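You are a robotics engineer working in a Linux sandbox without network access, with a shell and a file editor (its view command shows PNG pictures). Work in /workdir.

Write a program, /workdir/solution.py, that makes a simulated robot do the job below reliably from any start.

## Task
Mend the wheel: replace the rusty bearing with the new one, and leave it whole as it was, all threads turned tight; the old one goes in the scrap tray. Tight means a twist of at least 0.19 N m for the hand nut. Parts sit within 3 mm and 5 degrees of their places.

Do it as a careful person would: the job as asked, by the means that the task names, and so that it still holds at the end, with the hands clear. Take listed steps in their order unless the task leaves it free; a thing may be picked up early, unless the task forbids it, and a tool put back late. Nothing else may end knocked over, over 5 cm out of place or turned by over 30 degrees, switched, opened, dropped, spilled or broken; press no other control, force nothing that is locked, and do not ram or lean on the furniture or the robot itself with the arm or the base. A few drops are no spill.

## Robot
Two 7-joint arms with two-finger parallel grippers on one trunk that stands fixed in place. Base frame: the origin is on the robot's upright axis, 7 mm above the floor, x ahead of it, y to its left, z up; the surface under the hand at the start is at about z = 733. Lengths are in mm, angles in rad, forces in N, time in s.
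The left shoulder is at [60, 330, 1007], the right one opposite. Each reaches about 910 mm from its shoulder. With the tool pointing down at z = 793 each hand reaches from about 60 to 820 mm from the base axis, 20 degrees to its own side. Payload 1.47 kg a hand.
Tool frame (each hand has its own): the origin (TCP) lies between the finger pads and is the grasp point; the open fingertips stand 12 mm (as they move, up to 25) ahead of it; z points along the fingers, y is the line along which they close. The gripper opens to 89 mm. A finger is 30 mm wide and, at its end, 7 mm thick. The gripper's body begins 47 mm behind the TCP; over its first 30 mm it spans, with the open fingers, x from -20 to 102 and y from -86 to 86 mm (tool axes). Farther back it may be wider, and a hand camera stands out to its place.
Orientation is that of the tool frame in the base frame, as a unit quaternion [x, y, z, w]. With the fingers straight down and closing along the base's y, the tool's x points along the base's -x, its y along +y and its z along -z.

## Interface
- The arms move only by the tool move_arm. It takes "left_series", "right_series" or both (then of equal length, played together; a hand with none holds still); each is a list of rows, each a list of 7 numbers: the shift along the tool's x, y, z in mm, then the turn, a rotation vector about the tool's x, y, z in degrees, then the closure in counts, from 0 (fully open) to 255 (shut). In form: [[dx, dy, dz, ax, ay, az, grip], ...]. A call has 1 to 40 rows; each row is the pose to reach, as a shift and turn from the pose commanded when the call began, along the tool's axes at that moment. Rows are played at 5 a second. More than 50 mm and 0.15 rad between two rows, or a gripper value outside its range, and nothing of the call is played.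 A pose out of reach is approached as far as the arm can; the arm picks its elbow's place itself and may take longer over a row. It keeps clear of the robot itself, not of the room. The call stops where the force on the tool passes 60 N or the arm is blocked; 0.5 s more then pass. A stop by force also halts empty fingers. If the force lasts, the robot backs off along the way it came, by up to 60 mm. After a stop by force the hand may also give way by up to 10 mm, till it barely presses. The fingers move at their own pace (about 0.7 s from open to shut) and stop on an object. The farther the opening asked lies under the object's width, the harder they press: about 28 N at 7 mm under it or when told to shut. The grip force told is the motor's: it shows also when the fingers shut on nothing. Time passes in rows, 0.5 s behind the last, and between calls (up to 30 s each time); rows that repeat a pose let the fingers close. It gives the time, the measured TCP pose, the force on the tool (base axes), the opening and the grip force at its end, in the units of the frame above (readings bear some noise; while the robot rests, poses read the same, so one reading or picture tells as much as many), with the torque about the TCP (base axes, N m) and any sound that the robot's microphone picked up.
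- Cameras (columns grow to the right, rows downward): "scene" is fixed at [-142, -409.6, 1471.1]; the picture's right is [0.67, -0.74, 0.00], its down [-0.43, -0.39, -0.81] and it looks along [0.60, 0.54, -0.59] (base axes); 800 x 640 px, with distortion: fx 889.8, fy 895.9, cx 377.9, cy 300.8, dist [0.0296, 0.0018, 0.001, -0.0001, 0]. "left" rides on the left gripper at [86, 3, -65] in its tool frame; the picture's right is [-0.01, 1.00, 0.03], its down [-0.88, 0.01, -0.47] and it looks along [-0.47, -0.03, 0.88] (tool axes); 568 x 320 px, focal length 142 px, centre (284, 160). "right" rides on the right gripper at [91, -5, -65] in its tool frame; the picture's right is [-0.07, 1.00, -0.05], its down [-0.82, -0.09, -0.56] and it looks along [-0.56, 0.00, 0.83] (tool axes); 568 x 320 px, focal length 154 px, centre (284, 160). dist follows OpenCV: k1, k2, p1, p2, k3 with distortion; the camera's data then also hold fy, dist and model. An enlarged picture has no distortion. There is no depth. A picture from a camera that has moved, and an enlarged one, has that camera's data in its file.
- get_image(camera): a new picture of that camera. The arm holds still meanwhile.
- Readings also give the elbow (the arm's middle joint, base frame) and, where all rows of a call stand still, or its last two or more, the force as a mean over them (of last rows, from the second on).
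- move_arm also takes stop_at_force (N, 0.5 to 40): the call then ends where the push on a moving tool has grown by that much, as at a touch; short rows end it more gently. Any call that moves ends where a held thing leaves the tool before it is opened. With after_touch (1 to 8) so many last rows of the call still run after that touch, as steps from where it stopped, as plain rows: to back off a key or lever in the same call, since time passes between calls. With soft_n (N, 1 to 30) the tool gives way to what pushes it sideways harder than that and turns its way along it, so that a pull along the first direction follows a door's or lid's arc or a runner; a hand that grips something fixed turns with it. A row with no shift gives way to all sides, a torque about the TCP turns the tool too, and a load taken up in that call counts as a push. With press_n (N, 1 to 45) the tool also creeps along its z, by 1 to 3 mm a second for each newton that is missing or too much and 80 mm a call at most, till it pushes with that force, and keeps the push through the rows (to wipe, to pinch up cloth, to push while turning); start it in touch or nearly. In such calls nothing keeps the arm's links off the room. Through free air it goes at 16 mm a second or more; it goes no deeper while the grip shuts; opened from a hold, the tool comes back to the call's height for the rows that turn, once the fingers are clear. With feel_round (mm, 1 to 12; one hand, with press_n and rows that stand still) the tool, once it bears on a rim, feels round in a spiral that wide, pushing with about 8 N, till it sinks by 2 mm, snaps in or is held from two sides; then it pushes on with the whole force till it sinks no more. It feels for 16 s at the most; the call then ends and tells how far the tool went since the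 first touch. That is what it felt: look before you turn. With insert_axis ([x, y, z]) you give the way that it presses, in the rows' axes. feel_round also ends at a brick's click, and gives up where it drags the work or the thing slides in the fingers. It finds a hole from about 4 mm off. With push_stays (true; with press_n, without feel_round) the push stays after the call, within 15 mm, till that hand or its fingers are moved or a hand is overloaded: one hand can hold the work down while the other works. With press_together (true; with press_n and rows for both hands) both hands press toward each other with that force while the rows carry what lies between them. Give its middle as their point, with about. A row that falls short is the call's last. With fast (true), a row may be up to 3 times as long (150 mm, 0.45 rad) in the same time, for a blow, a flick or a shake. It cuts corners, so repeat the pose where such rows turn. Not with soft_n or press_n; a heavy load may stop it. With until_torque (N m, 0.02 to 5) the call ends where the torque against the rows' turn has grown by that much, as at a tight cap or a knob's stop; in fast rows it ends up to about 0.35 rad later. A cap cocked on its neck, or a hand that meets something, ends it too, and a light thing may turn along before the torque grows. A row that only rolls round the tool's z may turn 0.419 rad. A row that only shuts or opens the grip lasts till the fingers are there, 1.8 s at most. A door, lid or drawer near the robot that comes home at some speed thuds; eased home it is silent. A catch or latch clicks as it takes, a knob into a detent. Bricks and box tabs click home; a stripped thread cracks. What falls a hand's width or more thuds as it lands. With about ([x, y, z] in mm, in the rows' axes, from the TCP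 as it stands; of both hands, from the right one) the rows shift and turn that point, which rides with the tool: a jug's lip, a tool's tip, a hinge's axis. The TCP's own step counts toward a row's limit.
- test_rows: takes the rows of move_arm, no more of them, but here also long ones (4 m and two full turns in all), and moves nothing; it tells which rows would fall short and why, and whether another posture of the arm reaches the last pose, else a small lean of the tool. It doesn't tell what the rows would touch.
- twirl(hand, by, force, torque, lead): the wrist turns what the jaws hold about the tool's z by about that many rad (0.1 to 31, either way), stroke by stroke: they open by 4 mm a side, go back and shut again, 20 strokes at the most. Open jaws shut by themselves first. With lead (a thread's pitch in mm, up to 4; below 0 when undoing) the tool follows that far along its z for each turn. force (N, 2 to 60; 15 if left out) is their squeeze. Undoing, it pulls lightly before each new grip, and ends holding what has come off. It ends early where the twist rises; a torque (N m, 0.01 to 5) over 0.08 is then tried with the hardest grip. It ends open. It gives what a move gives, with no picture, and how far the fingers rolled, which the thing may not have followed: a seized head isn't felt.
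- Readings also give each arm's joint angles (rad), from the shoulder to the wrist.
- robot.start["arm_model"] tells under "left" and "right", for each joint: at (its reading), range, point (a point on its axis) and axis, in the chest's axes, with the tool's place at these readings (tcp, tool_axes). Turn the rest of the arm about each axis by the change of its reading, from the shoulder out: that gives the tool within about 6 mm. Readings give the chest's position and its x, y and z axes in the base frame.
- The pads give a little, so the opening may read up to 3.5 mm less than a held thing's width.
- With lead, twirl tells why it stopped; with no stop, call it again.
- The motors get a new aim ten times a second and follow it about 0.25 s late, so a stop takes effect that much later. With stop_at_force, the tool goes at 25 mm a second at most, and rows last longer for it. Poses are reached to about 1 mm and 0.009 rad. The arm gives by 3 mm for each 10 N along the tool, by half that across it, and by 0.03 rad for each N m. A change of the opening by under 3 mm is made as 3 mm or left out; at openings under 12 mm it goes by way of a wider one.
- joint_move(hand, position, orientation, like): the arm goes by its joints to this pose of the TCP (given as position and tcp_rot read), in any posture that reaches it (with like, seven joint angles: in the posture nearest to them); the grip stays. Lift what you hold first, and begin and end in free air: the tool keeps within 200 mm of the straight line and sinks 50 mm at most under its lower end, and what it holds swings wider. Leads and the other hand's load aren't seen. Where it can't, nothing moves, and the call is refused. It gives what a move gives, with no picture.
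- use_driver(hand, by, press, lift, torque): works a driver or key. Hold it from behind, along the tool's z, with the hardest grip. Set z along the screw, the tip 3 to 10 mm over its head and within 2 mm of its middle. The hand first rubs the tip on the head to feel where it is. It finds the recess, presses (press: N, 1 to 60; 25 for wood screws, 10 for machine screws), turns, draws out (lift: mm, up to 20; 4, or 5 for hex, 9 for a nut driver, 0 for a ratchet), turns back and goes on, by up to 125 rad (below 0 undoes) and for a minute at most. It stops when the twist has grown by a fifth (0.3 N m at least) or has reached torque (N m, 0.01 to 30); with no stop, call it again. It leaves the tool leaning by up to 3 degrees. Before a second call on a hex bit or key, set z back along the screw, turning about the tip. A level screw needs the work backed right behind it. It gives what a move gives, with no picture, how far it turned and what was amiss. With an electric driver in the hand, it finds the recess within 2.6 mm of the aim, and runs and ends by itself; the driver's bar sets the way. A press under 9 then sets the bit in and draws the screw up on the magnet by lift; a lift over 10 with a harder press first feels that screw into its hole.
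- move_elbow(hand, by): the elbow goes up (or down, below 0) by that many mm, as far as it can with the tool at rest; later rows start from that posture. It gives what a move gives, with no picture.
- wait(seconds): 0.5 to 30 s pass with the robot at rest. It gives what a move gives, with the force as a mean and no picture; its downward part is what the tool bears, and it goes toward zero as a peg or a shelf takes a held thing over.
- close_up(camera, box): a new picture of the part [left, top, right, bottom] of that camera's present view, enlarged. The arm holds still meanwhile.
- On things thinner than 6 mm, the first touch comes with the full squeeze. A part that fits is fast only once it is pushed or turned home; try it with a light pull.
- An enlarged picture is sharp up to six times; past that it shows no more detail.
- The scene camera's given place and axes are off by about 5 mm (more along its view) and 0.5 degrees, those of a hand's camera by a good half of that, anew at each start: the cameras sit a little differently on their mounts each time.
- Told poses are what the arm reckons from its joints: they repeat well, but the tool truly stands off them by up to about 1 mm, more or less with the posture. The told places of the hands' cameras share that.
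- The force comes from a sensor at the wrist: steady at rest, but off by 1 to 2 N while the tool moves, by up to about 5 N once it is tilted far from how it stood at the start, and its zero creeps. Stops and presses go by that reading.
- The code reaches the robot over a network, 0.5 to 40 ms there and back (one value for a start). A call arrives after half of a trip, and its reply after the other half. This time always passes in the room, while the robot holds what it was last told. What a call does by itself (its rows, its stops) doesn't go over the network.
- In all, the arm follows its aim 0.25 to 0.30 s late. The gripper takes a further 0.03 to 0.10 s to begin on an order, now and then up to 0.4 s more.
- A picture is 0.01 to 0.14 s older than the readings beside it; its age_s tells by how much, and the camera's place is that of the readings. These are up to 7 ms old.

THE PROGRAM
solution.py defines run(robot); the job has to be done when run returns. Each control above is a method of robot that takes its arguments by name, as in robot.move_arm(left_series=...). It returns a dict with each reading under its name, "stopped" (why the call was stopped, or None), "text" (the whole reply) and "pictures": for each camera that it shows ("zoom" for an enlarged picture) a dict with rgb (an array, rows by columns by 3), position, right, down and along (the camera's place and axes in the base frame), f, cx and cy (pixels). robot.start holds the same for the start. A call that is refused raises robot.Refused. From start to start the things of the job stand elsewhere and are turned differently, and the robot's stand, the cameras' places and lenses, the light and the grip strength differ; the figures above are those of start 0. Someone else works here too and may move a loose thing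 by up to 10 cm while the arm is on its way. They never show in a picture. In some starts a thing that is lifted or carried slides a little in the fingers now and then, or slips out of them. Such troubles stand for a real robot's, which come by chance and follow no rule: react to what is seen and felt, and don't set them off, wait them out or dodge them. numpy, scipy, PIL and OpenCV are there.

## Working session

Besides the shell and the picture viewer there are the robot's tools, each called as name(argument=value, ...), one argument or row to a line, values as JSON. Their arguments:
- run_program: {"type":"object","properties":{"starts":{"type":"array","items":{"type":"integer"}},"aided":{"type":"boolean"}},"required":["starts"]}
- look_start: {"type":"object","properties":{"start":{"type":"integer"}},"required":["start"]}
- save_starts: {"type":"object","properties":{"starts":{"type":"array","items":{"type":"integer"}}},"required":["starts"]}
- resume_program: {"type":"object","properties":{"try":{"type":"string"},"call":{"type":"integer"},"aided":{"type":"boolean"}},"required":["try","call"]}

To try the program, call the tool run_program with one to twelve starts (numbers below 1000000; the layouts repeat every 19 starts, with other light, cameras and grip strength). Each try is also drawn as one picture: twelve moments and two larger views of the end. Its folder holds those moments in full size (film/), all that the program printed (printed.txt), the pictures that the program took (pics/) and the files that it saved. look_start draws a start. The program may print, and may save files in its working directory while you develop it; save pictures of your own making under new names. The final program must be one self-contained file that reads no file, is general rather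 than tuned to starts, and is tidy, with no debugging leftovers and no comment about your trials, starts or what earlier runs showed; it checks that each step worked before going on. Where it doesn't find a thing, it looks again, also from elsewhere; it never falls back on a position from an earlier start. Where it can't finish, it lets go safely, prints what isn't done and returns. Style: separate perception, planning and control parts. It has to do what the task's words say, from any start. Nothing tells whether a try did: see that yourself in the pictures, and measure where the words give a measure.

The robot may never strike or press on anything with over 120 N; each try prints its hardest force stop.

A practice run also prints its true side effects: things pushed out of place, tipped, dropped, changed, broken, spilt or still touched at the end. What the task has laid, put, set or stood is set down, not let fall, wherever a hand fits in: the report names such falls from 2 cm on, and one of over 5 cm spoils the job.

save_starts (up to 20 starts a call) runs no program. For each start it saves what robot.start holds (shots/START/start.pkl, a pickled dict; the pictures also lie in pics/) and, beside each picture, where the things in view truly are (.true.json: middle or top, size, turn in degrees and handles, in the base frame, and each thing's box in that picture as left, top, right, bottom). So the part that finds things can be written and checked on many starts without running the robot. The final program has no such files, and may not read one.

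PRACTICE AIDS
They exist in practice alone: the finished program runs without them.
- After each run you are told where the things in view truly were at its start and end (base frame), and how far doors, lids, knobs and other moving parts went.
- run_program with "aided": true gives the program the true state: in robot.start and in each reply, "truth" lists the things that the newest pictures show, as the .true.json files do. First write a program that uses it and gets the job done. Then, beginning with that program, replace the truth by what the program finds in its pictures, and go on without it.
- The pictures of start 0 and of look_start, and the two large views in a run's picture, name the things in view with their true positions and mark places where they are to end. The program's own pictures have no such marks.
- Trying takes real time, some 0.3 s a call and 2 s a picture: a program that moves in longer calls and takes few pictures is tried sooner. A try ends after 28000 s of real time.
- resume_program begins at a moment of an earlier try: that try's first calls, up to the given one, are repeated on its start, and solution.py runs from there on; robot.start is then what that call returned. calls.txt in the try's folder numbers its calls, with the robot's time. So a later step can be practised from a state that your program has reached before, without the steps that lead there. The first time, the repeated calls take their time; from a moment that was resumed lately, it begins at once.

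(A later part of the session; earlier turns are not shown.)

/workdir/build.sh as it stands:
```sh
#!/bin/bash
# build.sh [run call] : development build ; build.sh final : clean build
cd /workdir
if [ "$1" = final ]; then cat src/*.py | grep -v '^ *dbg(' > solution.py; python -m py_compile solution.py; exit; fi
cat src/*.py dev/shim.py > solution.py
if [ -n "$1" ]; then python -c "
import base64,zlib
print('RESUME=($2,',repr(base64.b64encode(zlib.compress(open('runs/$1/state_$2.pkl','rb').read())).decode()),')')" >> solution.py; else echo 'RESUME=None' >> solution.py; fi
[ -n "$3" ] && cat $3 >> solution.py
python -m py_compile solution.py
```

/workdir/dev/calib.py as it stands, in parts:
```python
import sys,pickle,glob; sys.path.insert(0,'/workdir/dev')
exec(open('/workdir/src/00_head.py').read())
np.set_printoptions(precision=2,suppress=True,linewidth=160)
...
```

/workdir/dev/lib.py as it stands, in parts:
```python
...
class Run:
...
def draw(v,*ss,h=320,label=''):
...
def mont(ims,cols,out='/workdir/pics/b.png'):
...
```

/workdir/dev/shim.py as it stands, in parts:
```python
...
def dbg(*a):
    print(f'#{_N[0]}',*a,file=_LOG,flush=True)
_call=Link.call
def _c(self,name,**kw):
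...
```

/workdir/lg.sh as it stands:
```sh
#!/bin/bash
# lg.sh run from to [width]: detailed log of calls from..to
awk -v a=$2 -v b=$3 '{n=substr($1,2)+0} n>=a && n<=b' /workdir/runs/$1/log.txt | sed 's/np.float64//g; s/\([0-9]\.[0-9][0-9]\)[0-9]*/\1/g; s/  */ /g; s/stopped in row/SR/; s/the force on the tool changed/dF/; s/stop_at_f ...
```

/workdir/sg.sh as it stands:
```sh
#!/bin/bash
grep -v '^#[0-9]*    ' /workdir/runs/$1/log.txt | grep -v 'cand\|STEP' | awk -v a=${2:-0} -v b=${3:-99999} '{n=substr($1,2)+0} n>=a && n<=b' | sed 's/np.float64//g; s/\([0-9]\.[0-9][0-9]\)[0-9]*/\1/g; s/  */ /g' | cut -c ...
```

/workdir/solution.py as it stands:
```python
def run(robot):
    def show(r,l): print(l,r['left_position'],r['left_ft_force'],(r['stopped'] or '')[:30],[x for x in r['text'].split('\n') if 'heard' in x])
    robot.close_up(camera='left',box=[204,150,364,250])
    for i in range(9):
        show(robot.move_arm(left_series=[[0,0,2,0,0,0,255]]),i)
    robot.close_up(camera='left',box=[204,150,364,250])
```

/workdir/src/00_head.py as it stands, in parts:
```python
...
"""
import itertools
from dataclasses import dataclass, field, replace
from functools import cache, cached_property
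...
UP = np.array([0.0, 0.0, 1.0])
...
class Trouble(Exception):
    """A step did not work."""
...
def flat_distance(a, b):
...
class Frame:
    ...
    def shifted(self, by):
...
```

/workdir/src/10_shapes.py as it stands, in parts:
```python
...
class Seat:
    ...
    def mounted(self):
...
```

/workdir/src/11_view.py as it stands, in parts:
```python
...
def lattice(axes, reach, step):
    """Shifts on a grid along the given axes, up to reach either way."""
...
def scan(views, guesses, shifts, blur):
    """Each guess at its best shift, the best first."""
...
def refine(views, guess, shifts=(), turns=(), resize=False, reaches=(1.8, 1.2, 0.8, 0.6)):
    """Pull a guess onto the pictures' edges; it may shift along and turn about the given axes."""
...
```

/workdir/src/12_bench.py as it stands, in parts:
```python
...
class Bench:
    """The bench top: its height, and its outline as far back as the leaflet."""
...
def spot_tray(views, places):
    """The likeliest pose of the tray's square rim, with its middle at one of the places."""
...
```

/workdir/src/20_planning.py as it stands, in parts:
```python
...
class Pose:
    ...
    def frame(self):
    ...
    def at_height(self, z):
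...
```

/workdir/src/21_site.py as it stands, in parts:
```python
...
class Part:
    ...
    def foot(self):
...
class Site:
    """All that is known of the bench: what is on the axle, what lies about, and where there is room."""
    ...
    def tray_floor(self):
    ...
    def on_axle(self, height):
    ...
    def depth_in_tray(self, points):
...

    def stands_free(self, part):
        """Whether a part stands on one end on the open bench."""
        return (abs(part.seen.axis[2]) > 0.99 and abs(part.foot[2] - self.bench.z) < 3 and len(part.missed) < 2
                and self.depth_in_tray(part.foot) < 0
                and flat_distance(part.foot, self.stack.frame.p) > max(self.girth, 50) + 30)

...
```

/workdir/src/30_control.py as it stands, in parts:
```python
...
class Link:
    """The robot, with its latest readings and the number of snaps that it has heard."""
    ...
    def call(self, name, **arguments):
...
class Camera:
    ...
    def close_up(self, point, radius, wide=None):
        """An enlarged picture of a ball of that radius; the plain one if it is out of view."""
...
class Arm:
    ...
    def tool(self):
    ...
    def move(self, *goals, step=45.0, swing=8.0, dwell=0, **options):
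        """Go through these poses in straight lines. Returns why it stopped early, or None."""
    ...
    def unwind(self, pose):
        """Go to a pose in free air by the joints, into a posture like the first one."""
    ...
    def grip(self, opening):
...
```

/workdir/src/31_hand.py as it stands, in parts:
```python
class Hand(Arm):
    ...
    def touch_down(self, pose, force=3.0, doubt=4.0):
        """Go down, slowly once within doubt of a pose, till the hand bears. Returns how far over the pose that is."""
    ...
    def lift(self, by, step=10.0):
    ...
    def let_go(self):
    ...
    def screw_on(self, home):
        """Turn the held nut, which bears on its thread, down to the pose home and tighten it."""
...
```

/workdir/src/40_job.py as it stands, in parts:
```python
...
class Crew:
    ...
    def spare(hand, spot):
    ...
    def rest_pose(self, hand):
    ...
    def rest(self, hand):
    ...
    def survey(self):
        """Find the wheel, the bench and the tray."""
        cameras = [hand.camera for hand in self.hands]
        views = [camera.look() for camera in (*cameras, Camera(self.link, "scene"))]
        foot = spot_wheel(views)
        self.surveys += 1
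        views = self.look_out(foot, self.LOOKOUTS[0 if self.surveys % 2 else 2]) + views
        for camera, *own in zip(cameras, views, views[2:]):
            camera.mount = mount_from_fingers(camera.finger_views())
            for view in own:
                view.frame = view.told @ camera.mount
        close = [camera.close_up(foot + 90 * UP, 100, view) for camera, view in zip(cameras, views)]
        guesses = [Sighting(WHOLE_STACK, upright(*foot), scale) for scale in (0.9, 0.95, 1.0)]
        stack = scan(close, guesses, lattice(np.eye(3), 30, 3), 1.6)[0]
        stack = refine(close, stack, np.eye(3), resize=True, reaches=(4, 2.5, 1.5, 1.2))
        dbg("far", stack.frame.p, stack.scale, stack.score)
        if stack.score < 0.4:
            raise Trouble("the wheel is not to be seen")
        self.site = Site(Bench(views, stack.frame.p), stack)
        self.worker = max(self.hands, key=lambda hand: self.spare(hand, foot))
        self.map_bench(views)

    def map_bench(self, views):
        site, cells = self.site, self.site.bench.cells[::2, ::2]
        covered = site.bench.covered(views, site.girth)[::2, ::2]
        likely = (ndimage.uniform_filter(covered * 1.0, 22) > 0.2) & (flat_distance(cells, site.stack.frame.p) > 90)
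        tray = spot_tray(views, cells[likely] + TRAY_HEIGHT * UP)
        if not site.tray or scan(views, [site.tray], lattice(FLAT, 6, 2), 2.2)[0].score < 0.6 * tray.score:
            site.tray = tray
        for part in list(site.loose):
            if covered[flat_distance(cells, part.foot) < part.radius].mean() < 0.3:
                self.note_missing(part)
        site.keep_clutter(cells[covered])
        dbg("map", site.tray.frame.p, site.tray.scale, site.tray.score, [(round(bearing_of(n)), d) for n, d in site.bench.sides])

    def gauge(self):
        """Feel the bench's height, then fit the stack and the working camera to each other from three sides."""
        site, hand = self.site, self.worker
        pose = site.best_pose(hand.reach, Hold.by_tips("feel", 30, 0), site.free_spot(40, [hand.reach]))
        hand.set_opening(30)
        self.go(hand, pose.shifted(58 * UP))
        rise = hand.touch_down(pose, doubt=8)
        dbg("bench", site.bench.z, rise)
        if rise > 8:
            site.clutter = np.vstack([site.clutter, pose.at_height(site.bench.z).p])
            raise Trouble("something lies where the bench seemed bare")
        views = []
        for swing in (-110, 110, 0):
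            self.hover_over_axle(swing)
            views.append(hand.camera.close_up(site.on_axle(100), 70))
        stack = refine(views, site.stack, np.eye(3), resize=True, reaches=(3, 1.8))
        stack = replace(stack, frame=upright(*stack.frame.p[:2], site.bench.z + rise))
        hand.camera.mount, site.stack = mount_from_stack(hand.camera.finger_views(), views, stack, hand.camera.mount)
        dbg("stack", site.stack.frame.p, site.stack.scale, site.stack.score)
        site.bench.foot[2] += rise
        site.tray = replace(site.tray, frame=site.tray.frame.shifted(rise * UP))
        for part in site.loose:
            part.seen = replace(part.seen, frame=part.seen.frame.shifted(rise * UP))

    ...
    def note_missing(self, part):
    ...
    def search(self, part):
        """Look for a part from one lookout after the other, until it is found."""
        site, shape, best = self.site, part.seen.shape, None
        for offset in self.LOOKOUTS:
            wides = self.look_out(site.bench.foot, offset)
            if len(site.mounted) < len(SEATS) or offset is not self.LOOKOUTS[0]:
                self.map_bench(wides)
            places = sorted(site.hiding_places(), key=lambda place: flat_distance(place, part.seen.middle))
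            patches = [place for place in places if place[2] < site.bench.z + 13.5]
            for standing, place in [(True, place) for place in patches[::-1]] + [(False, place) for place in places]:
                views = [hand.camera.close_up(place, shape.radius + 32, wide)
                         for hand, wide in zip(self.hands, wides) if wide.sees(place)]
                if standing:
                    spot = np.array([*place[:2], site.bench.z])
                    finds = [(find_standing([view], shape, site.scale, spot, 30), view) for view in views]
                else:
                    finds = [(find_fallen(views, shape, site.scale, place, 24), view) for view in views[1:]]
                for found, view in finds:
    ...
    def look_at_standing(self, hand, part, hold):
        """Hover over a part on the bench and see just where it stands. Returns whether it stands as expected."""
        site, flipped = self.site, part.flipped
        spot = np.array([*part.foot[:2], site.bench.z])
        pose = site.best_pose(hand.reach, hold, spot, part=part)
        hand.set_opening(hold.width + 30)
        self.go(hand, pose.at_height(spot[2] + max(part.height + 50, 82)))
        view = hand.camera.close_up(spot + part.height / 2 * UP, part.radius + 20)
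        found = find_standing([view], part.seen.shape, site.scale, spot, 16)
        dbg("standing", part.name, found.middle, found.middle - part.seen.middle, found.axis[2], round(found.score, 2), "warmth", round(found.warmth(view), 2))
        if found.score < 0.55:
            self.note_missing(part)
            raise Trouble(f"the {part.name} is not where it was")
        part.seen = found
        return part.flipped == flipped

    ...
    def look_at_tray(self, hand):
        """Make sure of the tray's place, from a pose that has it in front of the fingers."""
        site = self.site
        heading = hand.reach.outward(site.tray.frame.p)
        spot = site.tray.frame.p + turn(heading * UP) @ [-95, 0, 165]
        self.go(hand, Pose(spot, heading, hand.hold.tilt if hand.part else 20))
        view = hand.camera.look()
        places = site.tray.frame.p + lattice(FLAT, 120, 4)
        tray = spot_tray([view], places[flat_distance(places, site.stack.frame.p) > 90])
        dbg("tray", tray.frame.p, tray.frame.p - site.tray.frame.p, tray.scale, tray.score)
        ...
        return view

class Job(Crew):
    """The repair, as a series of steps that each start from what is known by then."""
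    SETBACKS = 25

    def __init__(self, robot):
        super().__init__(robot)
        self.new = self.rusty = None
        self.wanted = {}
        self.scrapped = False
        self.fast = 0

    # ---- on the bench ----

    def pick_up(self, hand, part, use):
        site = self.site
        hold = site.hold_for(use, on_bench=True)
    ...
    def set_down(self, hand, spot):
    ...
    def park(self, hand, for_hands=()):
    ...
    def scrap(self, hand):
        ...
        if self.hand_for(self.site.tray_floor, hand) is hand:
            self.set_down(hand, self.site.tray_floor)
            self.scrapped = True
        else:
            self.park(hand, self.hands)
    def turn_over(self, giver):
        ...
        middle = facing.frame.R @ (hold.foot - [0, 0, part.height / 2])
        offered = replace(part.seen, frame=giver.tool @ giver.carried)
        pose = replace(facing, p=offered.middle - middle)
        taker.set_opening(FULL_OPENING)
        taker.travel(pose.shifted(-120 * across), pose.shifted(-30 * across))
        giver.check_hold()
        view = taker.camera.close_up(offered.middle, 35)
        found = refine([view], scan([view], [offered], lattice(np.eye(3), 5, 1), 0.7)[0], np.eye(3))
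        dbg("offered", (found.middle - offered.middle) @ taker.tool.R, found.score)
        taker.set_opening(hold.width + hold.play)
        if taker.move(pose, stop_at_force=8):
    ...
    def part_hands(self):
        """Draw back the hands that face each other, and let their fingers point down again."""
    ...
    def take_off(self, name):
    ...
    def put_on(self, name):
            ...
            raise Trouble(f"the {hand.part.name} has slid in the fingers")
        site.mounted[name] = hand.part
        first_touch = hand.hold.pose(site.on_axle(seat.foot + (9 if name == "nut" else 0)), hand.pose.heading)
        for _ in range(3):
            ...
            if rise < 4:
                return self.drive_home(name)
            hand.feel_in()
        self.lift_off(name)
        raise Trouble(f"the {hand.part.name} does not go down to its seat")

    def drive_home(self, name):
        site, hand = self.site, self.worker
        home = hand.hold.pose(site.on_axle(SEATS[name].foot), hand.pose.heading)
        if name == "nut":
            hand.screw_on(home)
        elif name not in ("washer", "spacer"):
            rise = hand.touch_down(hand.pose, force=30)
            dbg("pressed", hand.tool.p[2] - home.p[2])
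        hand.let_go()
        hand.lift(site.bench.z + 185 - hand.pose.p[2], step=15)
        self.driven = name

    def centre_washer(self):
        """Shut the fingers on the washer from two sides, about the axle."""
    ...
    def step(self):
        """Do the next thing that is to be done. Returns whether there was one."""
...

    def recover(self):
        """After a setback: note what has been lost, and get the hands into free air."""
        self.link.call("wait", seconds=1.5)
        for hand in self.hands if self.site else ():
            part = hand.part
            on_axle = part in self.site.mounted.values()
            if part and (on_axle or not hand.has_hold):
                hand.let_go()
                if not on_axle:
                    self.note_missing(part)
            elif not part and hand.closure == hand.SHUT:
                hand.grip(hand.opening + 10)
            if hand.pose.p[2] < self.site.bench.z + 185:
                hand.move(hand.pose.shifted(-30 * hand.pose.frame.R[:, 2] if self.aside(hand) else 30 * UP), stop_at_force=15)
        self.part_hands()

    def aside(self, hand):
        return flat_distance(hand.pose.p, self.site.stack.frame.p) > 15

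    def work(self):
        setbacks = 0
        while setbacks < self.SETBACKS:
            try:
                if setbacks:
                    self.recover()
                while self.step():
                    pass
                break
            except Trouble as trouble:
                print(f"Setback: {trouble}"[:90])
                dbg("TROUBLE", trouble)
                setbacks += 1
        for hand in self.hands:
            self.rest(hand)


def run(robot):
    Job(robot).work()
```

```bash
cd /workdir && python - <<'E'
def sub(f,a,b):
    s=open(f).read(); assert s.count(a)==1,(f,a,s.count(a)); open(f,'w').write(s.replace(a,b))
f='src/40_job.py'
sub(f,'''        self.site = Site(Bench(views, stack.frame.p), stack)
        self.worker = max(self.hands, key=lambda hand: self.spare(hand, foot))
        self.map_bench(views)

    def map_bench(self, views):
        site, cells = self.site, self.site.bench.cells[::2, ::2]
''','''        site = Site(Bench(views, stack.frame.p), stack)
        self.map_bench(site, views)
        self.site, self.worker = site, max(self.hands, key=lambda hand: self.spare(hand, foot))

    def map_bench(self, site, views):
        cells = site.bench.cells[::2, ::2]
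''')
sub(f,'''        tray = spot_tray(views, cells[likely] + TRAY_HEIGHT * UP)
''','''        if not likely.any():
            raise Trouble("the tray is not to be seen")
        tray = spot_tray(views, cells[likely] + TRAY_HEIGHT * UP)
''')
sub(f,'self.map_bench(wides)','self.map_bench(site, wides)')
sub(f,'for place in patches[::-1]]','for place in patches]')
sub(f,'''        """Hover over a part on the bench and see just where it stands. Returns whether it stands as expected."""
        site, flipped = self.site, part.flipped
        spot = np.array([*part.foot[:2], site.bench.z])
''','''        """Hover over a loose part and see just where it stands. Returns whether it stands the expected way up."""
        site, flipped = self.site, part.flipped
        spot = np.array([*part.foot[:2], site.tray_floor[2] if site.lies_in_tray(part) else site.bench.z])
''')
sub(f,'''        self.wanted = {}
        self.scrapped = False
        self.fast = 0
''','''        self.wanted = {}
        self.fast = self.tries = 0
        self.driven = None

    @property
    def scrapped(self):
        return self.rusty in self.site.loose and self.site.lies_in_tray(self.rusty)
''')
sub(f,'''    """The repair, as a series of steps that each start from what is known by then."""
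''','''    """The repair, as a series of steps that each start from what is known by then.

    wanted tells which part belongs in each seat, fast how many seats, from the bottom, are done with,
    driven which part was last pressed or screwed home, and tries how often the topmost was checked.
    """
''')
sub(f,'''            self.set_down(hand, self.site.tray_floor)
            self.scrapped = True
''','''            hold = hand.hold
            self.set_down(hand, self.site.tray_floor)
            self.look_at_standing(hand, self.rusty, hold)
''')
sub(f,'''        offered = replace(part.seen, frame=giver.tool @ giver.carried)
        pose = replace(facing, p=offered.middle - middle)
''','''        pose = replace(facing, p=replace(part.seen, frame=giver.tool @ giver.carried).middle - middle)
''')
sub(f,'''        view = taker.camera.close_up(offered.middle, 35)
        found = refine([view], scan([view], [offered], lattice(np.eye(3), 5, 1), 0.7)[0], np.eye(3))
        dbg("offered", (found.middle - offered.middle) @ taker.tool.R, found.score)
''','''        dbg("offered", offered(giver, taker))
''')
sub(f,'''        home = hand.hold.pose(site.on_axle(SEATS[name].foot), hand.pose.heading)
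        if name == "nut":
            hand.screw_on(home)
        elif name not in ("washer", "spacer"):
            rise = hand.touch_down(hand.pose, force=30)
            dbg("pressed", hand.tool.p[2] - home.p[2])
        hand.let_go()
        hand.lift(site.bench.z + 185 - hand.pose.p[2], step=15)
        self.driven = name
''','''        home = hand.hold.pose(site.on_axle(SEATS[name].foot), hand.pose.heading)
        self.driven, self.link.snaps = None, 0
        if name == "nut":
            hand.screw_on(home)
        elif name not in ("washer", "spacer"):
            hand.touch_down(hand.pose, force=30)
            dbg("pressed", hand.tool.p[2] - home.p[2], self.link.snaps)
        self.driven = name if name != "cap" or self.link.snaps else None
        hand.let_go()
        hand.lift(site.bench.z + 185 - hand.pose.p[2], step=15)
''')
sub(f,'''        site.mounted[name] = hand.part
''','''        site.mounted[name], self.driven, self.tries = hand.part, None, 0
''')
sub(f,'''                return self.drive_home(name)
        elif name == "washer":''','''                return self.drive_home(name)
            if off[2] > 3:
                self.fast, self.tries = self.fast - 1, 0
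                self.take_off(name)
                return self.park(self.worker)
        elif name == "washer":''')
sub(f,'''        site, hand = self.site, self.worker
        off = self.look_at_seat''','''        site = self.site
        off = self.look_at_seat''')
s=open(f).read()
i=s.index('    def recover(self):')
s=s[:i]+'''    def recover(self):
        """After a setback: note what has been lost, and get the hands into free air."""
        site = self.site
        self.link.call("wait", seconds=1.5)
        for hand in self.hands:
            part, beside_axle = hand.part, flat_distance(hand.pose.p, site.stack.frame.p) > 15
            if part in site.mounted.values():
                if hand.has_hold:
                    hand.move(hand.pose.shifted(-AXLE.height * UP), stop_at_force=4)
                hand.let_go()
            elif part and not hand.has_hold:
                hand.let_go()
                self.note_missing(part)
            elif not part and hand.closure == hand.SHUT:
                hand.grip(hand.opening + 10)
            if hand.pose.p[2] < site.bench.z + 185:
                hand.move(hand.pose.shifted(30 * (-hand.pose.frame.R[:, 2] if beside_axle else UP)), stop_at_force=15)
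        self.part_hands()
        for hand in self.hands:
            if hand.hampered:
                hand.move(hand.pose.at_height(max(hand.pose.p[2], site.bench.z + 300)))
                hand.unwind(self.rest_pose(hand))

    def withdraw(self):
        """Put down whatever is still held, and take the hands away from the work."""
        for hand in self.hands:
            with contextlib.suppress(Trouble):
                if hand.part:
                    self.park(hand)
            with contextlib.suppress(Trouble):
                if hand.part:
                    hand.move(hand.pose.at_height(self.site.bench.z), stop_at_force=4)
                    hand.let_go()
                self.rest(hand)

    def left_undone(self):
        if self.site is None:
            return ["nothing has been done, as the wheel and the tray were not found"]
        return (["the rusty bearing is not in the scrap tray"] * (not self.scrapped)
                + ["the new bearing is not in the wheel"] * (self.new not in self.site.mounted.values())
                + [f"the {name} is not fast in its place" for name in list(SEATS)[self.fast:] if self.wanted])

    def work(self):
        for setbacks in range(self.SETBACKS + 1):
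            try:
                if setbacks and self.site:
                    self.recover()
                while setbacks < self.SETBACKS and self.step():
                    pass
                break
            except (Trouble, ValueError) as trouble:
                dbg("TROUBLE", trouble, "" if isinstance(trouble, Trouble) else __import__("traceback").format_exc())
                print(f"Setback: {trouble}")
        if self.site:
            self.withdraw()
        undone = self.left_undone()
        print("Not done: " + "; ".join(undone) + "." if undone else "The wheel is mended.")


def run(robot):
    Job(robot).work()
'''
open(f,'w').write(s)
sub('src/00_head.py','import itertools\n','import contextlib\nimport itertools\n')
sub('src/21_site.py','''    def stands_free(self, part):''','''    def lies_in_tray(self, part):
        return self.depth_in_tray(part.foot) > 10 and part.foot[2] < self.tray_floor[2] + 8

    def stands_free(self, part):''')
sub('dev/shim.py','''_call=Link.call''','''def offered(giver,taker):
    o=replace(giver.part.seen, frame=giver.tool @ giver.carried)
    view = taker.camera.close_up(o.middle, 35)
    found = refine([view], scan([view], [o], lattice(np.eye(3), 5, 1), 0.7)[0], np.eye(3))
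    return (found.middle - o.middle) @ taker.tool.R, found.score
_print=print
def print(*a,**k):
    _print(*a,**k) if k else _print(*[str(x)[:80] for x in a])
_call=Link.call''')
E
./build.sh && echo ok
```

```text
ok
```

run_program(
  starts=[1,3,4,6,9,13],
)

```text
start 1: the program ran to its end; ended at 473 s after 339 calls; force stops 0; side effects: none; picture: runs/016_start1/film.png
truly, at the start (base frame, mm): tyred wheel middle [505.0, 116.0, 810.0], turned -96.0 degrees; bearing middle [361.0, -77.0, 742.0], turned 98.0 degrees; thrust washer middle [505.0, 116.0, 846.0], turned -96.0 degrees; hand nut middle [505.0, 116.0, 855.0], turned -96.0 degrees; axle cap middle [505.0, 116.0, 871.0], turned -96.0 degrees; rusty bearing middle [505.0, 116.0, 834.0], turned -96.0 degrees; scrap tray top [464.0, -34.0, 736.0], turned 1.0 degrees; scrap tray middle [464.0, -34.0, 748.0], turned 1.0 degrees; wood block middle [385.0, 271.0, 739.0], turned -148.0 degrees; leaflet middle [747.0, 55.0, 882.0], turned -90.0 degrees
truly, at the end (base frame, mm): tyred wheel middle [505.0, 116.0, 810.0], turned -96.0 degrees; bearing middle [505.0, 116.0, 834.0], turned 6.0 degrees; thrust washer middle [504.0, 117.0, 846.0], turned -98.0 degrees; hand nut middle [505.0, 116.0, 855.0], turned 141.0 degrees; axle cap middle [505.0, 116.0, 871.0], turned -89.0 degrees; rusty bearing middle [469.0, -39.0, 746.0], turned -162.0 degrees; scrap tray top [464.0, -34.0, 736.0], turned 1.0 degrees; wood block middle [385.0, 271.0, 739.0], turned -148.0 degrees; touch-up caddy middle [512.0, 583.0, 756.0], turned -110.0 degrees
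The wheel is mended.

start 3: the program ran to its end; ended at 644 s after 498 calls; force stops 0; side effects: none; picture: runs/016_start3/film.png
truly, at the start (base frame, mm): bearing middle [390.0, -25.0, 742.0], turned 157.0 degrees; tyred wheel middle [613.0, 33.0, 809.0], turned -133.0 degrees; bearing middle [613.0, 33.0, 833.0], turned -133.0 degrees; thrust washer middle [613.0, 33.0, 844.0], turned -133.0 degrees; hand nut middle [613.0, 33.0, 854.0], turned 49.0 degrees; axle cap middle [613.0, 33.0, 870.0], turned -133.0 degrees; scrap tray top [516.0, 100.0, 736.0], turned -51.0 degrees; scrap tray middle [516.0, 100.0, 748.0], turned -51.0 degrees
truly, at the end (base frame, mm): tyred wheel middle [614.0, 32.0, 809.0], turned -133.0 degrees; bearing middle [613.0, 32.0, 833.0], turned -133.0 degrees; thrust washer middle [613.0, 33.0, 844.0], turned -134.0 degrees; hand nut middle [613.0, 33.0, 853.0], turned 81.0 degrees; axle cap middle [613.0, 32.0, 871.0], turned -136.0 degrees; rusty bearing middle [517.0, 98.0, 746.0], turned -162.0 degrees; scrap tray top [516.0, 100.0, 736.0], turned -51.0 degrees; door middle [289.0, -913.0, 991.0], turned to 0.0 degrees (shut 0.0, open 100.0)
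truly, parts that move: door turns from 0 (shut) to 100 (open) degrees: 0 at the start, 0 to 0 on the way, 0 at the end
Setback: there is nothing to bear on
Setback: the left arm did not get there: None
The wheel is mended.

start 4: the program ran to its end; ended at 737 s after 550 calls; force stops 0; side effects: none; picture: runs/016_start4/film.png
truly, at the start (base frame, mm): bearing middle [658.0, -30.0, 756.0], turned 81.0 degrees; tyred wheel middle [542.0, 52.0, 826.0], turned -92.0 degrees; bearing middle [542.0, 52.0, 851.0], turned -92.0 degrees; thrust washer middle [542.0, 52.0, 863.0], turned -92.0 degrees; hand nut middle [542.0, 52.0, 872.0], turned -92.0 degrees; axle cap middle [542.0, 52.0, 889.0], turned -92.0 degrees; scrap tray top [408.0, 23.0, 750.0], turned 142.0 degrees; wood block middle [445.0, 209.0, 753.0], turned -132.0 degrees; scrap tray middle [408.0, 23.0, 761.0], turned 142.0 degrees
truly, at the end (base frame, mm): tyred wheel middle [543.0, 52.0, 826.0], turned -111.0 degrees; bearing middle [542.0, 52.0, 851.0], turned -94.0 degrees; thrust washer middle [542.0, 52.0, 863.0], turned -92.0 degrees; hand nut middle [542.0, 52.0, 872.0], turned 151.0 degrees; axle cap middle [542.0, 52.0, 890.0], turned -70.0 degrees; rusty bearing middle [407.0, 23.0, 760.0], turned -104.0 degrees; scrap tray top [408.0, 22.0, 750.0], turned 142.0 degrees; touch-up caddy middle [494.0, 545.0, 771.0], turned -120.0 degrees; wood block middle [445.0, 209.0, 753.0], turned -132.0 degrees
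truly, parts that move: light switch rocker turns from -7 (shut) to 7 (open) degrees: 7 at the start, 7 to 7 on the way, 7 at the end
Setback: the left arm did not get there: stopped in row 6 (left hand): the held 
Setback: the fingers shut to 0 mm, not 44
Setback: the new bearing is not where it was
Setback: there is nothing to bear on
The wheel is mended.

start 6: the program ran to its end; ended at 1238 s after 613 calls; force stops 0; side effects: none; picture: runs/016_start6/film.png
truly, at the start (base frame, mm): bearing middle [512.0, 58.0, 752.0], turned 39.0 degrees; tyred wheel middle [690.0, 72.0, 820.0], turned -89.0 degrees; bearing middle [690.0, 72.0, 844.0], turned -89.0 degrees; thrust washer middle [690.0, 72.0, 856.0], turned -89.0 degrees; hand nut middle [690.0, 72.0, 865.0], turned 47.0 degrees; axle cap middle [690.0, 72.0, 881.0], turned -89.0 degrees; scrap tray top [720.0, -71.0, 746.0], turned -26.0 degrees
truly, at the end (base frame, mm): bearing middle [512.0, 58.0, 752.0], turned 39.0 degrees; tyred wheel middle [690.0, 72.0, 820.0], turned -89.0 degrees; bearing middle [690.0, 72.0, 844.0], turned -89.0 degrees; thrust washer middle [691.0, 72.0, 856.0], turned -90.0 degrees; hand nut middle [655.0, 79.0, 839.0], turned 90.0 degrees; axle cap middle [579.0, 11.0, 752.0], turned 162.0 degrees; scrap tray top [720.0, -71.0, 746.0], turned -26.0 degrees
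Setback: the left arm did not get there: stopped in row 11 (left hand): the held
Setback: the fingers cannot get at the nut
Setback: the fingers cannot get at the nut
Setback: the fingers cannot get at the nut
Setback: the nut is not where it seemed to be
Setback: the fingers cannot get at the nut
Setback: the nut is not where it seemed to be
Setback: the fingers cannot get at the nut
Setback: the nut is not where it seemed to be
Setback: the nut is not where it seemed to be
Setback: the fingers cannot get at the nut
Setback: the nut is not where it seemed to be
Setback: the nut is not where it seemed to be
Setback: the fingers cannot get at the nut
Setback: the nut is not where it seemed to be
Setback: the fingers cannot get at the nut
Setback: the fingers cannot get at the nut
Setback: the fingers cannot get at the nut
Setback: the fingers cannot get at the nut
Setback: the nut lies out of reach
Setback: the nut lies out of reach
Setback: the nut lies out of reach
Setback: the nut lies out of reach
Setback: the nut lies out of reach
Setback: the nut lies out of reach
Not done: the rusty bearing is not in the scrap tray; the new bearing is not in

start 9: the program ran to its end; ended at 678 s after 528 calls; force stops 0; side effects: none; picture: runs/016_start9/film.png
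truly, at the start (base frame, mm): bearing middle [438.0, -41.0, 752.0], turned 160.0 degrees; tyred wheel middle [525.0, 94.0, 821.0], turned -87.0 degrees; bearing middle [525.0, 94.0, 846.0], turned -87.0 degrees; thrust washer middle [525.0, 94.0, 858.0], turned -87.0 degrees; hand nut middle [525.0, 94.0, 867.0], turned -87.0 degrees; axle cap middle [525.0, 94.0, 884.0], turned -87.0 degrees; scrap tray top [559.0, -20.0, 746.0], turned -177.0 degrees; wood block middle [367.0, 216.0, 750.0], turned -132.0 degrees; leaflet middle [728.0, 105.0, 886.0], turned -88.0 degrees; scrap tray middle [559.0, -20.0, 757.0], turned -177.0 degrees
truly, at the end (base frame, mm): tyred wheel middle [525.0, 94.0, 821.0], turned -87.0 degrees; bearing middle [525.0, 94.0, 846.0], turned -87.0 degrees; thrust washer middle [524.0, 93.0, 858.0], turned -87.0 degrees; hand nut middle [525.0, 94.0, 867.0], turned -155.0 degrees; axle cap middle [525.0, 94.0, 884.0], turned -87.0 degrees; rusty bearing middle [560.0, -30.0, 756.0], turned -56.0 degrees; scrap tray top [559.0, -22.0, 746.0], turned -177.0 degrees; touch-up caddy middle [457.0, 552.0, 768.0], turned -81.0 degrees; wood block middle [367.0, 216.0, 750.0], turned -132.0 degrees
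The wheel is mended.

start 13: the program ran to its end; ended at 636 s after 493 calls; force stops 0; side effects: none; picture: runs/016_start13/film.png
truly, at the start (base frame, mm): 
truly, at the end (base frame, mm): tyred wheel middle [476.0, -59.0, 823.0], turned -92.0 degrees; bearing middle [476.0, -59.0, 846.0], turned -77.0 degrees; thrust washer middle [476.0, -59.0, 858.0], turned -95.0 degrees; hand nut middle [476.0, -59.0, 866.0], turned -77.0 degrees; axle cap middle [476.0, -59.0, 882.0], turned -122.0 degrees; rusty bearing middle [333.0, -94.0, 762.0], turned -67.0 degrees; scrap tray top [338.0, -91.0, 753.0], turned 68.0 degrees; touch-up caddy middle [449.0, 424.0, 774.0], turned -84.0 degrees
Setback: the right arm did not get there: stopped in row 12 (right hand): the he
Setback: the fingers shut to 0 mm, not 32
Setback: the new bearing is not where it was
The wheel is mended.
```

```bash
cd /workdir && ./sg.sh 016_start6 60 330 | head -30; ./lg.sh 016_start6 108 118 210 | cut -c1-260
```

```text
#62 seat cap [0. 0. 0.07] 0.94 warmth 1.63
#70 set down cap [579.57 11.48 743. ] -131.49 rise -0.03
#75 seat nut [0. 0. 0.11] 0.81 warmth 0.15
#133 TROUBLE the left arm did not get there: stopped in row 11 (left hand): the held thing left the tool; the commanded pose is now the measured one 
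#140 map [714.57 -73.52 773. ] 109 0.43 [(91, (282.5)), (-179, (265.0)), (-89, (282.5)), (3, (160.0))]
#212 found nut [749.71 66.93 828.85] [ 0.94 -0.07 0.34] 0.60
#219 fallen nut [750.22 64.79 819.23] [ 0.51 -2.14 -9.61] [-0.98 0.18 -0.01] 0.44 2
#219 TROUBLE the fingers cannot get at the nut 
#227 fallen nut [750.28 73.21 817.64] [ 0.06 8.42 -1.59] [ 1. -0.07 -0.02] 0.44 2
#227 TROUBLE the fingers cannot get at the nut 
#235 fallen nut [749.76 72.28 822.94] [-0.53 -0.93 5.29] [ 1. -0. 0.02] 0.42 2
#235 TROUBLE the fingers cannot get at the nut 
#243 fallen nut [754.7 74.16 821.94] [ 4.94 1.88 -1. ] [ 0.95 -0.07 0.32] 0.35 2
#243 TROUBLE the nut is not where it seemed to be 
#249 map [714.57 -73.52 773. ] 109 0.43 [(91, (282.5)), (-179, (265.0)), (-89, (282.5)), (3, (160.0))]
#271 found nut [749.14 70.75 830.3 ] [0.94 0. 0.35] 0.61
#278 fallen nut [750. 83.48 818.56] [ 0.86 12.73 -11.74] [-1. -0.09 -0.03] 0.46 2
#278 TROUBLE the fingers cannot get at the nut 
#286 fallen nut [750.51 72.71 816.11] [ 0.51 -10.78 -2.45] [1. 0.02 0.01] 0.35 2
#286 TROUBLE the nut is not where it seemed to be 
#292 map [714.57 -73.52 773. ] 109 0.43 [(91, (282.5)), (-179, (265.0)), (-89, (282.5)), (3, (160.0))]
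#108 move_ l t=122.2 p=[690. 72.7 892.2] h=114.1 tl=-0.1 F=[0.6,0.1,0.2] Mz=0.0 o=49.3 q=[0.2 1.3 2.3] 
#109 move_ l t=124.3 p=[689.7 72. 892. ] h=-43.2 tl=0.0 F=[0.2,0.1,0.2] Mz=0.0 o=49.3 q=[-0.2 1.3 -0.3] 
#110 move_ l t=125.9 p=[689. 71.4 891.2] h=-156.1 tl=0.0 F=[-0.3,0.1,-0.2] Mz=-0.01 o=49.3 q=[-0.5 1.3 -2.1] 
#111 move_ l t=126.8 p=[689.7 72.4 891.7] h=-155.9 tl=0.0 F=[0.9,-0.1,0.3] Mz=0.0 o=35.7 q=[-0.5 1.3 -2.1] 
#112 move_ l t=128.7 p=[690.5 72.6 892.7] h=2.1 tl=0.1 F=[-0.1,-0.2,0.8] Mz=-0.03 o=35.7 q=[-0.1 1.3 0.5] 
#113 move_ l t=130.3 p=[689.9 72.8 893.3] h=114.4 tl=-0.1 F=[-1.7,0.7,0.4] Mz=0.01 o=35.7 q=[0.1 1.3 2.3] 
#114 move_ l t=131.2 p=[689.9 72.8 893.3] h=114.4 tl=-0.1 F=[0.8,-0.5,-5.6] Mz=0.03 o=35.7 q=[0.1 1.3 2.3] 
#115 move_ l t=131.9 p=[689.9 72.8 893.3] h=114.4 tl=-0.1 F=[-1.5,0.4,-1.6] Mz=0.02 o=35.7 q=[0.1 1.3 2.3] 
#116 move_ l t=132.9 p=[690. 72.7 893.5] h=114.4 tl=-0.1 F=[0.0,0.0,0.4] Mz=0.0 o=49.3 q=[0.1 1.3 2.3] 
#117 move_ l t=134.8 p=[690.2 72.6 893.1] h=-43.2 tl=-0.1 F=[0.1,-0.5,0.0] Mz=0.0 o=49.3 q=[-0.2 1.3 -0.3] 
#118 move_ l t=136.4 p=[690.2 72.4 893.3] h=-155.9 tl=0.0 F=[0.3,0.1,0.2] Mz=-0.02 o=49.3 q=[-0.5 1.4 -2.1] 
```

```bash
cd /workdir && cat dev/lib.py; ./sg.sh 016_start3 | grep -v 'standing\|set down' | cut -c1-110
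```

```text
import glob,pickle,re,json,os,sys,time
for f in sorted(glob.glob('/workdir/src/[0-2]*.py')): exec(compile(open(f).read(),f,'exec'))
np.set_printoptions(precision=2,suppress=True,linewidth=170)
class Run:
    def __init__(s,name):
        s.d=f'/workdir/runs/{name}/'; s.meta=pickle.load(open(s.d+'views.pkl','rb'))
        fs=[f for f in sorted(glob.glob(s.d+'pics/*.json'),key=lambda f:int(os.path.basename(f).split('_')[0])) if 'true' not in f and not os.path.basename(f).startswith('000')]
        s.files={}; j=0
        for m in s.meta:
            while True:
                c=json.load(open(fs[j])); j+=1
                if np.allclose(c['position'],m[2]['position']) and c['f']==m[2]['f'] and c['cx']==m[2]['cx']: break
            s.files[m[0]]=fs[j-1][:-5]+'.png'
        s.by={m[0]:m for m in s.meta}
    def view(s,n):
        n,cam,pic,off,hand=s.by[n]
        v=View(dict(pic,rgb=cv2.imread(s.files[n])[:,:,::-1]),Frame(*off) if isinstance(off,tuple) else upright(*off),hand and (Frame(hand[0],hand[1]),hand[2])); v.cam=cam; v.n=n; return v
def draw(v,*ss,h=320,label=''):
    im=np.ascontiguousarray(v.rgb[:,:,::-1]).astype(np.uint8)
    for s,col in zip(ss,[(0,255,0),(0,0,255),(255,0,255),(255,255,0)]*9):
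        if s is None: continue
        for u in v.project(s.edges(v)[0]): cv2.circle(im,tuple((u*4).round().astype(int)),3,col,-1,cv2.LINE_AA,2)
    im=cv2.resize(im,(int(im.shape[1]*h/im.shape[0]),h),interpolation=cv2.INTER_AREA)
    cv2.putText(im,f"{getattr(v,'n','')} {label}",(3,14),0,0.5,(0,255,255),1); return im
def mont(ims,cols,out='/workdir/pics/b.png'):
    H=max(i.shape[0] for i in ims); ims=[np.pad(i,((0,H-i.shape[0]),(0,0),(0,0))) for i in ims]
    rows=[np.hstack(ims[i:i+cols]) for i in range(0,len(ims),cols)]; W=max(r.shape[1] for r in rows)
    cv2.imwrite(out,np.vstack([np.pad(r,((0,0),(0,W-r.shape[1]),(0,0))) for r in rows]))
#16 far [613.67 34.71 730.7 ] 0.96 0.83
#16 map [518.67 99.71 760.7 ] 101 0.71 [(47, (282.5)), (137, (262.5)), (-133, (285.0)), (-29, (155.0))]
#43 found new bearing [391.17 -21.92 740.36] [0. 0. 1.] 0.82
#47 bench 730.69 1.60
#60 stack [613.62 33.56 732.3 ] 0.96 0.86
#63 seat cap [0. 0. 0.7] 0.92 warmth 1.18
#76 seat nut [0. 0. 0.67] 0.78 warmth 0.12
#157 seat washer [ 0.01 -0.14 0. ] 0.93 warmth 0.05
#170 seat upper bearing [0. 0. 0.3] 0.89 warmth 0.05
#183 seat wheel [0. 0. 0.35] 0.87 warmth 0.08
#196 seat spacer [0. 0. 0.36] 0.9 warmth 0.89
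#209 seat lower bearing [0. 0. 2.34] 0.81 warmth 0.89
#216 tray [514.67 99.71 762.3 ] [-4. 0. 0.] 101 0.85
#236 held new bearing 0.81 0.8 [-0.36 0.12 0.64] 0.7
#238 put on lower bearing -0.03
#239 TROUBLE there is nothing to bear on 
#244 TROUBLE the left arm did not get there: None 
#251 seat lower bearing [0. 0. 1.63] 0.89 warmth 0.15
#259 seat lower bearing [ 0. 0. -0.52] 0.91 warmth 0.16
#270 held spacer 0.79 0.82 [-3.65 0.16 5.1 ] 3.7
#272 put on spacer -0.02
#277 seat spacer [ 0. 0. -0.32] 0.89 warmth 0.77
#288 held wheel 0.85 0.87 [-0.41 0.04 0.71] 1.2
#290 put on wheel 0.17
#291 pressed -5.42 0
#296 seat wheel [ 0. 0. -1.65] 0.81 warmth 0.08
#307 held upper bearing 0.84 0.84 [-0.88 -0.02 -0.42] 0.0
#309 put on upper bearing 1.77
#310 pressed -2.12 0
#315 seat upper bearing [ 0. 0. -0.02] 0.9 warmth 0.05
#327 held washer 0.71 0.71 [-0.11 0.17 1.12] 0.0
#329 put on washer -0.28
#334 seat washer [ 1.83 -1.07 0. ] 0.9 warmth 0.05
#349 seat washer [-0.94 -0.43 0. ] 0.92 warmth 0.05
#361 held nut 0.72 0.71 [-0.71 0.11 -0.37] 0.5
#363 put on nut 2.10
#464 tight 0.73
#469 seat nut [ 0. 0. -0.53] 0.77 warmth 0.13
#480 held cap 0.75 0.75 [0.19 0.22 0.66] 0.5
#481 put on cap 9.66
#483 put on cap 0.86
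#484 pressed -3.03 0
#489 seat cap [0. 0. 1.51] 0.91 warmth 1.2
#497 seat cap [0. 0. 1.17] 0.91 warmth 1.18
#498 real 618.89 cpu 20.59
```

```bash
cd /workdir && cat > /tmp/a.py <<'E'
exec(open('/workdir/dev/lib.py').read())
r=Run('016_start6')
ns=[n for n in r.by if 136<=n<=141]+[n for n in r.by if 213<=n<=219]
print(ns)
mont([draw(r.view(n),h=260) for n in ns],3)
E
python /tmp/a.py; grep cand runs/016_start6/log.txt | awk '{n=substr($1,2)+0} n>140 && n<=212' | sed 's/  */ /g; s/\([0-9][0-9]\)\.[0-9]*/\1/g' | cut -c1-100 | head -40; ./lg.sh 016_start6 129 135 150
```

```text
[139, 140, 141, 215, 216, 218, 219]
#142 cand True [624 136 754 ] [653 104 749] [0. 0. 1.] 0.21 1.01
#142 cand True [624 136 754 ] [619 151 749] [0. 0. 1.] 0.15 0.5
#144 cand True [669 126 754 ] [653 105 749] [0. 0. 1.] 0.18 1.03
#144 cand True [669 126 754 ] [670 121 749] [0. 0. 1.] 0.17 0.14
#146 cand True [659 11 754 ] [669 18 749] [0. 0. 1.] 0.14 0.15
#146 cand True [659 11 754 ] [654 34 749] [0. 0. 1.] 0.21 1.02
#148 cand True [594 181 754 ] [597 184 749] [0. 0. 1.] 0.18 0.53
#148 cand True [594 181 754 ] [619 151 749] [0. 0. 1.] 0.15 0.5
#150 cand True [734 121 754 ] [722 108 749] [0. 0. 1.] 0.12 0.15
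#150 cand True [734 121 754 ] [708 134 749] [0. 0. 1.] 0.14 0.02
#152 cand True [764 66 754 ] [759 42 749] [0. 0. 1.] 0.11 0.03
#152 cand True [764 66 754 ] [760 96 749] [0. 0. 1.] 0.13 0.02
#154 cand True [739 11 754 ] [710 14 749] [0. 0. 1.] 0.14 0.04
#154 cand True [739 11 754 ] [720 3.37 749] [0. 0. 1.] 0.08 0.17
#156 cand True [769 26 754 ] [754 -1.93 749] [0. 0. 1.] 0.15 0.04
#156 cand True [769 26 754 ] [743 4.56 749] [0. 0. 1.] 0.08 0.16
#158 cand True [774 -23 754 ] [753 -1.89 749] [0. 0. 1.] 0.15 0.04
#158 cand True [774 -23 754 ] [745 -51 749] [0. 0. 1.] 0.12 0.14
#160 cand False [641 72 758] [632 100 753] [ 0.97 -0.02 0.26] 0.25 0.07
#162 cand False [641 72 839] [642 72 836] [-1. 0.07 0.01] 0.46 0.03
#164 cand False [656 106 758] [672 122 767] [ 0.01 -0.94 0.35] 0.42 0.13
#166 cand False [656 106 839] [642 78 841] [1. 0.02 0.01] 0.41 0.05
#168 cand False [624 136 754 ] [629 105 765] [-0.99 0.13 -0.1 ] 0.3 0.07
#170 cand False [669 126 754 ] [671 114 745] [ 0.01 -0.94 0.35] 0.42 0.12
#172 cand False [656 38 758] [673 23 754] [-0.01 0.95 0.3 ] 0.38 0.69
#174 cand False [656 38 839] [643 64 832] [-0.99 -0.13 -0.1 ] 0.43 0.02
#176 cand False [689 72 758] [674 93 768] [ 0.39 -0.73 0.55] 0.25 0.07
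#178 cand False [689 72 796] [667 98 783] [ 0.46 -0.7 0.54] 0.31 0.12
#180 cand False [689 72 815] [686 58 817 ] [0.41 0.67 0.62] 0.22 0.04
#182 cand False [689 72 835] [682 48 834] [0.39 0.69 0.61] 0.24 0.03
#184 cand False [689 72 854] [717 47 859] [ 0.56 -0.54 0.63] 0.38 0.0
#186 cand False [689 72 874] [684 91 880] [0.08 0.8 0.6 ] 0.38 0.07
#188 cand False [689 72 893] [678 88 885] [0.05 0.8 0.6 ] 0.31 0.06
#190 cand False [689 72 839] [682 50 833] [0.38 0.72 0.59] 0.23 0.04
#192 cand False [689 120 758] [674 118 757] [ 0.01 -0.94 0.35] 0.39 0.13
#194 cand False [689 120 839] [711 105 852] [0.36 0.69 0.63] 0.38 0.06
#196 cand False [659 11 754 ] [675 27 743] [-0.02 0.95 0.31] 0.39 0.92
#198 cand False [689 24 758] [671 20 764] [-0.01 0.95 0.31] 0.4 0.64
#200 cand False [689 24 839] [704 31 851] [ 0.35 -0.69 0.64] 0.39 0.01
#202 cand False [594 181 754 ] [616 192 760] [ 0.81 0.58 -0.07] 0.35 0.14
#129 move_ l t=152.5 p=[690.2 72.6 895.4] h=114.4 tl=-0.0 F=[0.0,-0.4,0.2] Mz=-0.01 o=35.7 q=[0.1 1.3 2.3] 
#130 move_ l t=153.4 p=[690.1 72.7 897.9] h=114.2 tl=-0.0 F=[0.0,-0.1,-1.3] Mz=0.0 o=35.7 q=[0.1 1.3 2.3] 
#131 move_ l t=154.2 p=[690.1 72.5 895.4] h=114.2 tl=-0.0 F=[0.3,-0.3,-1.0] Mz=0.0 o=35.7 q=[0.1 1.3 2.3] 
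#132 move_ l t=155.5 p=[690.5 72.8 921.1] h=114.2 tl=-0.0 F=[0.1,0.1,-1.2] Mz=0.01 o=35.7 q=[0.1 1.4 2.3] 
#132 STEP t= 155.5
#133 move_ l t=158.4 p=[631.3 96.4 920.8] h=41.8 tl=0.1 F=[0.0,0.4,-0.4] Mz=-0.01 o=0.0 q=[-0. 1.2 1.1] ['SR 11 (left hand): the held thing left the t
#133 TROUBLE the left arm did not get there: SR 11 (left hand): the held thing left the tool; the commanded pose is now the measured one 
#134 wait l t=160.4 p=[631.3 96.2 921. ] h=41.9 tl=0.1 F=[0.2,0.3,-0.2] Mz=0.0 o=0.0 q=[-0. 1.2 1.1] {'seconds': 1.5} 
#135 move_ l t=161.5 p=[631.3 96.2 921. ] h=41.9 tl=0.1 F=[0.3,0.3,-0.2] Mz=0.0 o=49.6 q=[-0. 1.2 1.1] 
```

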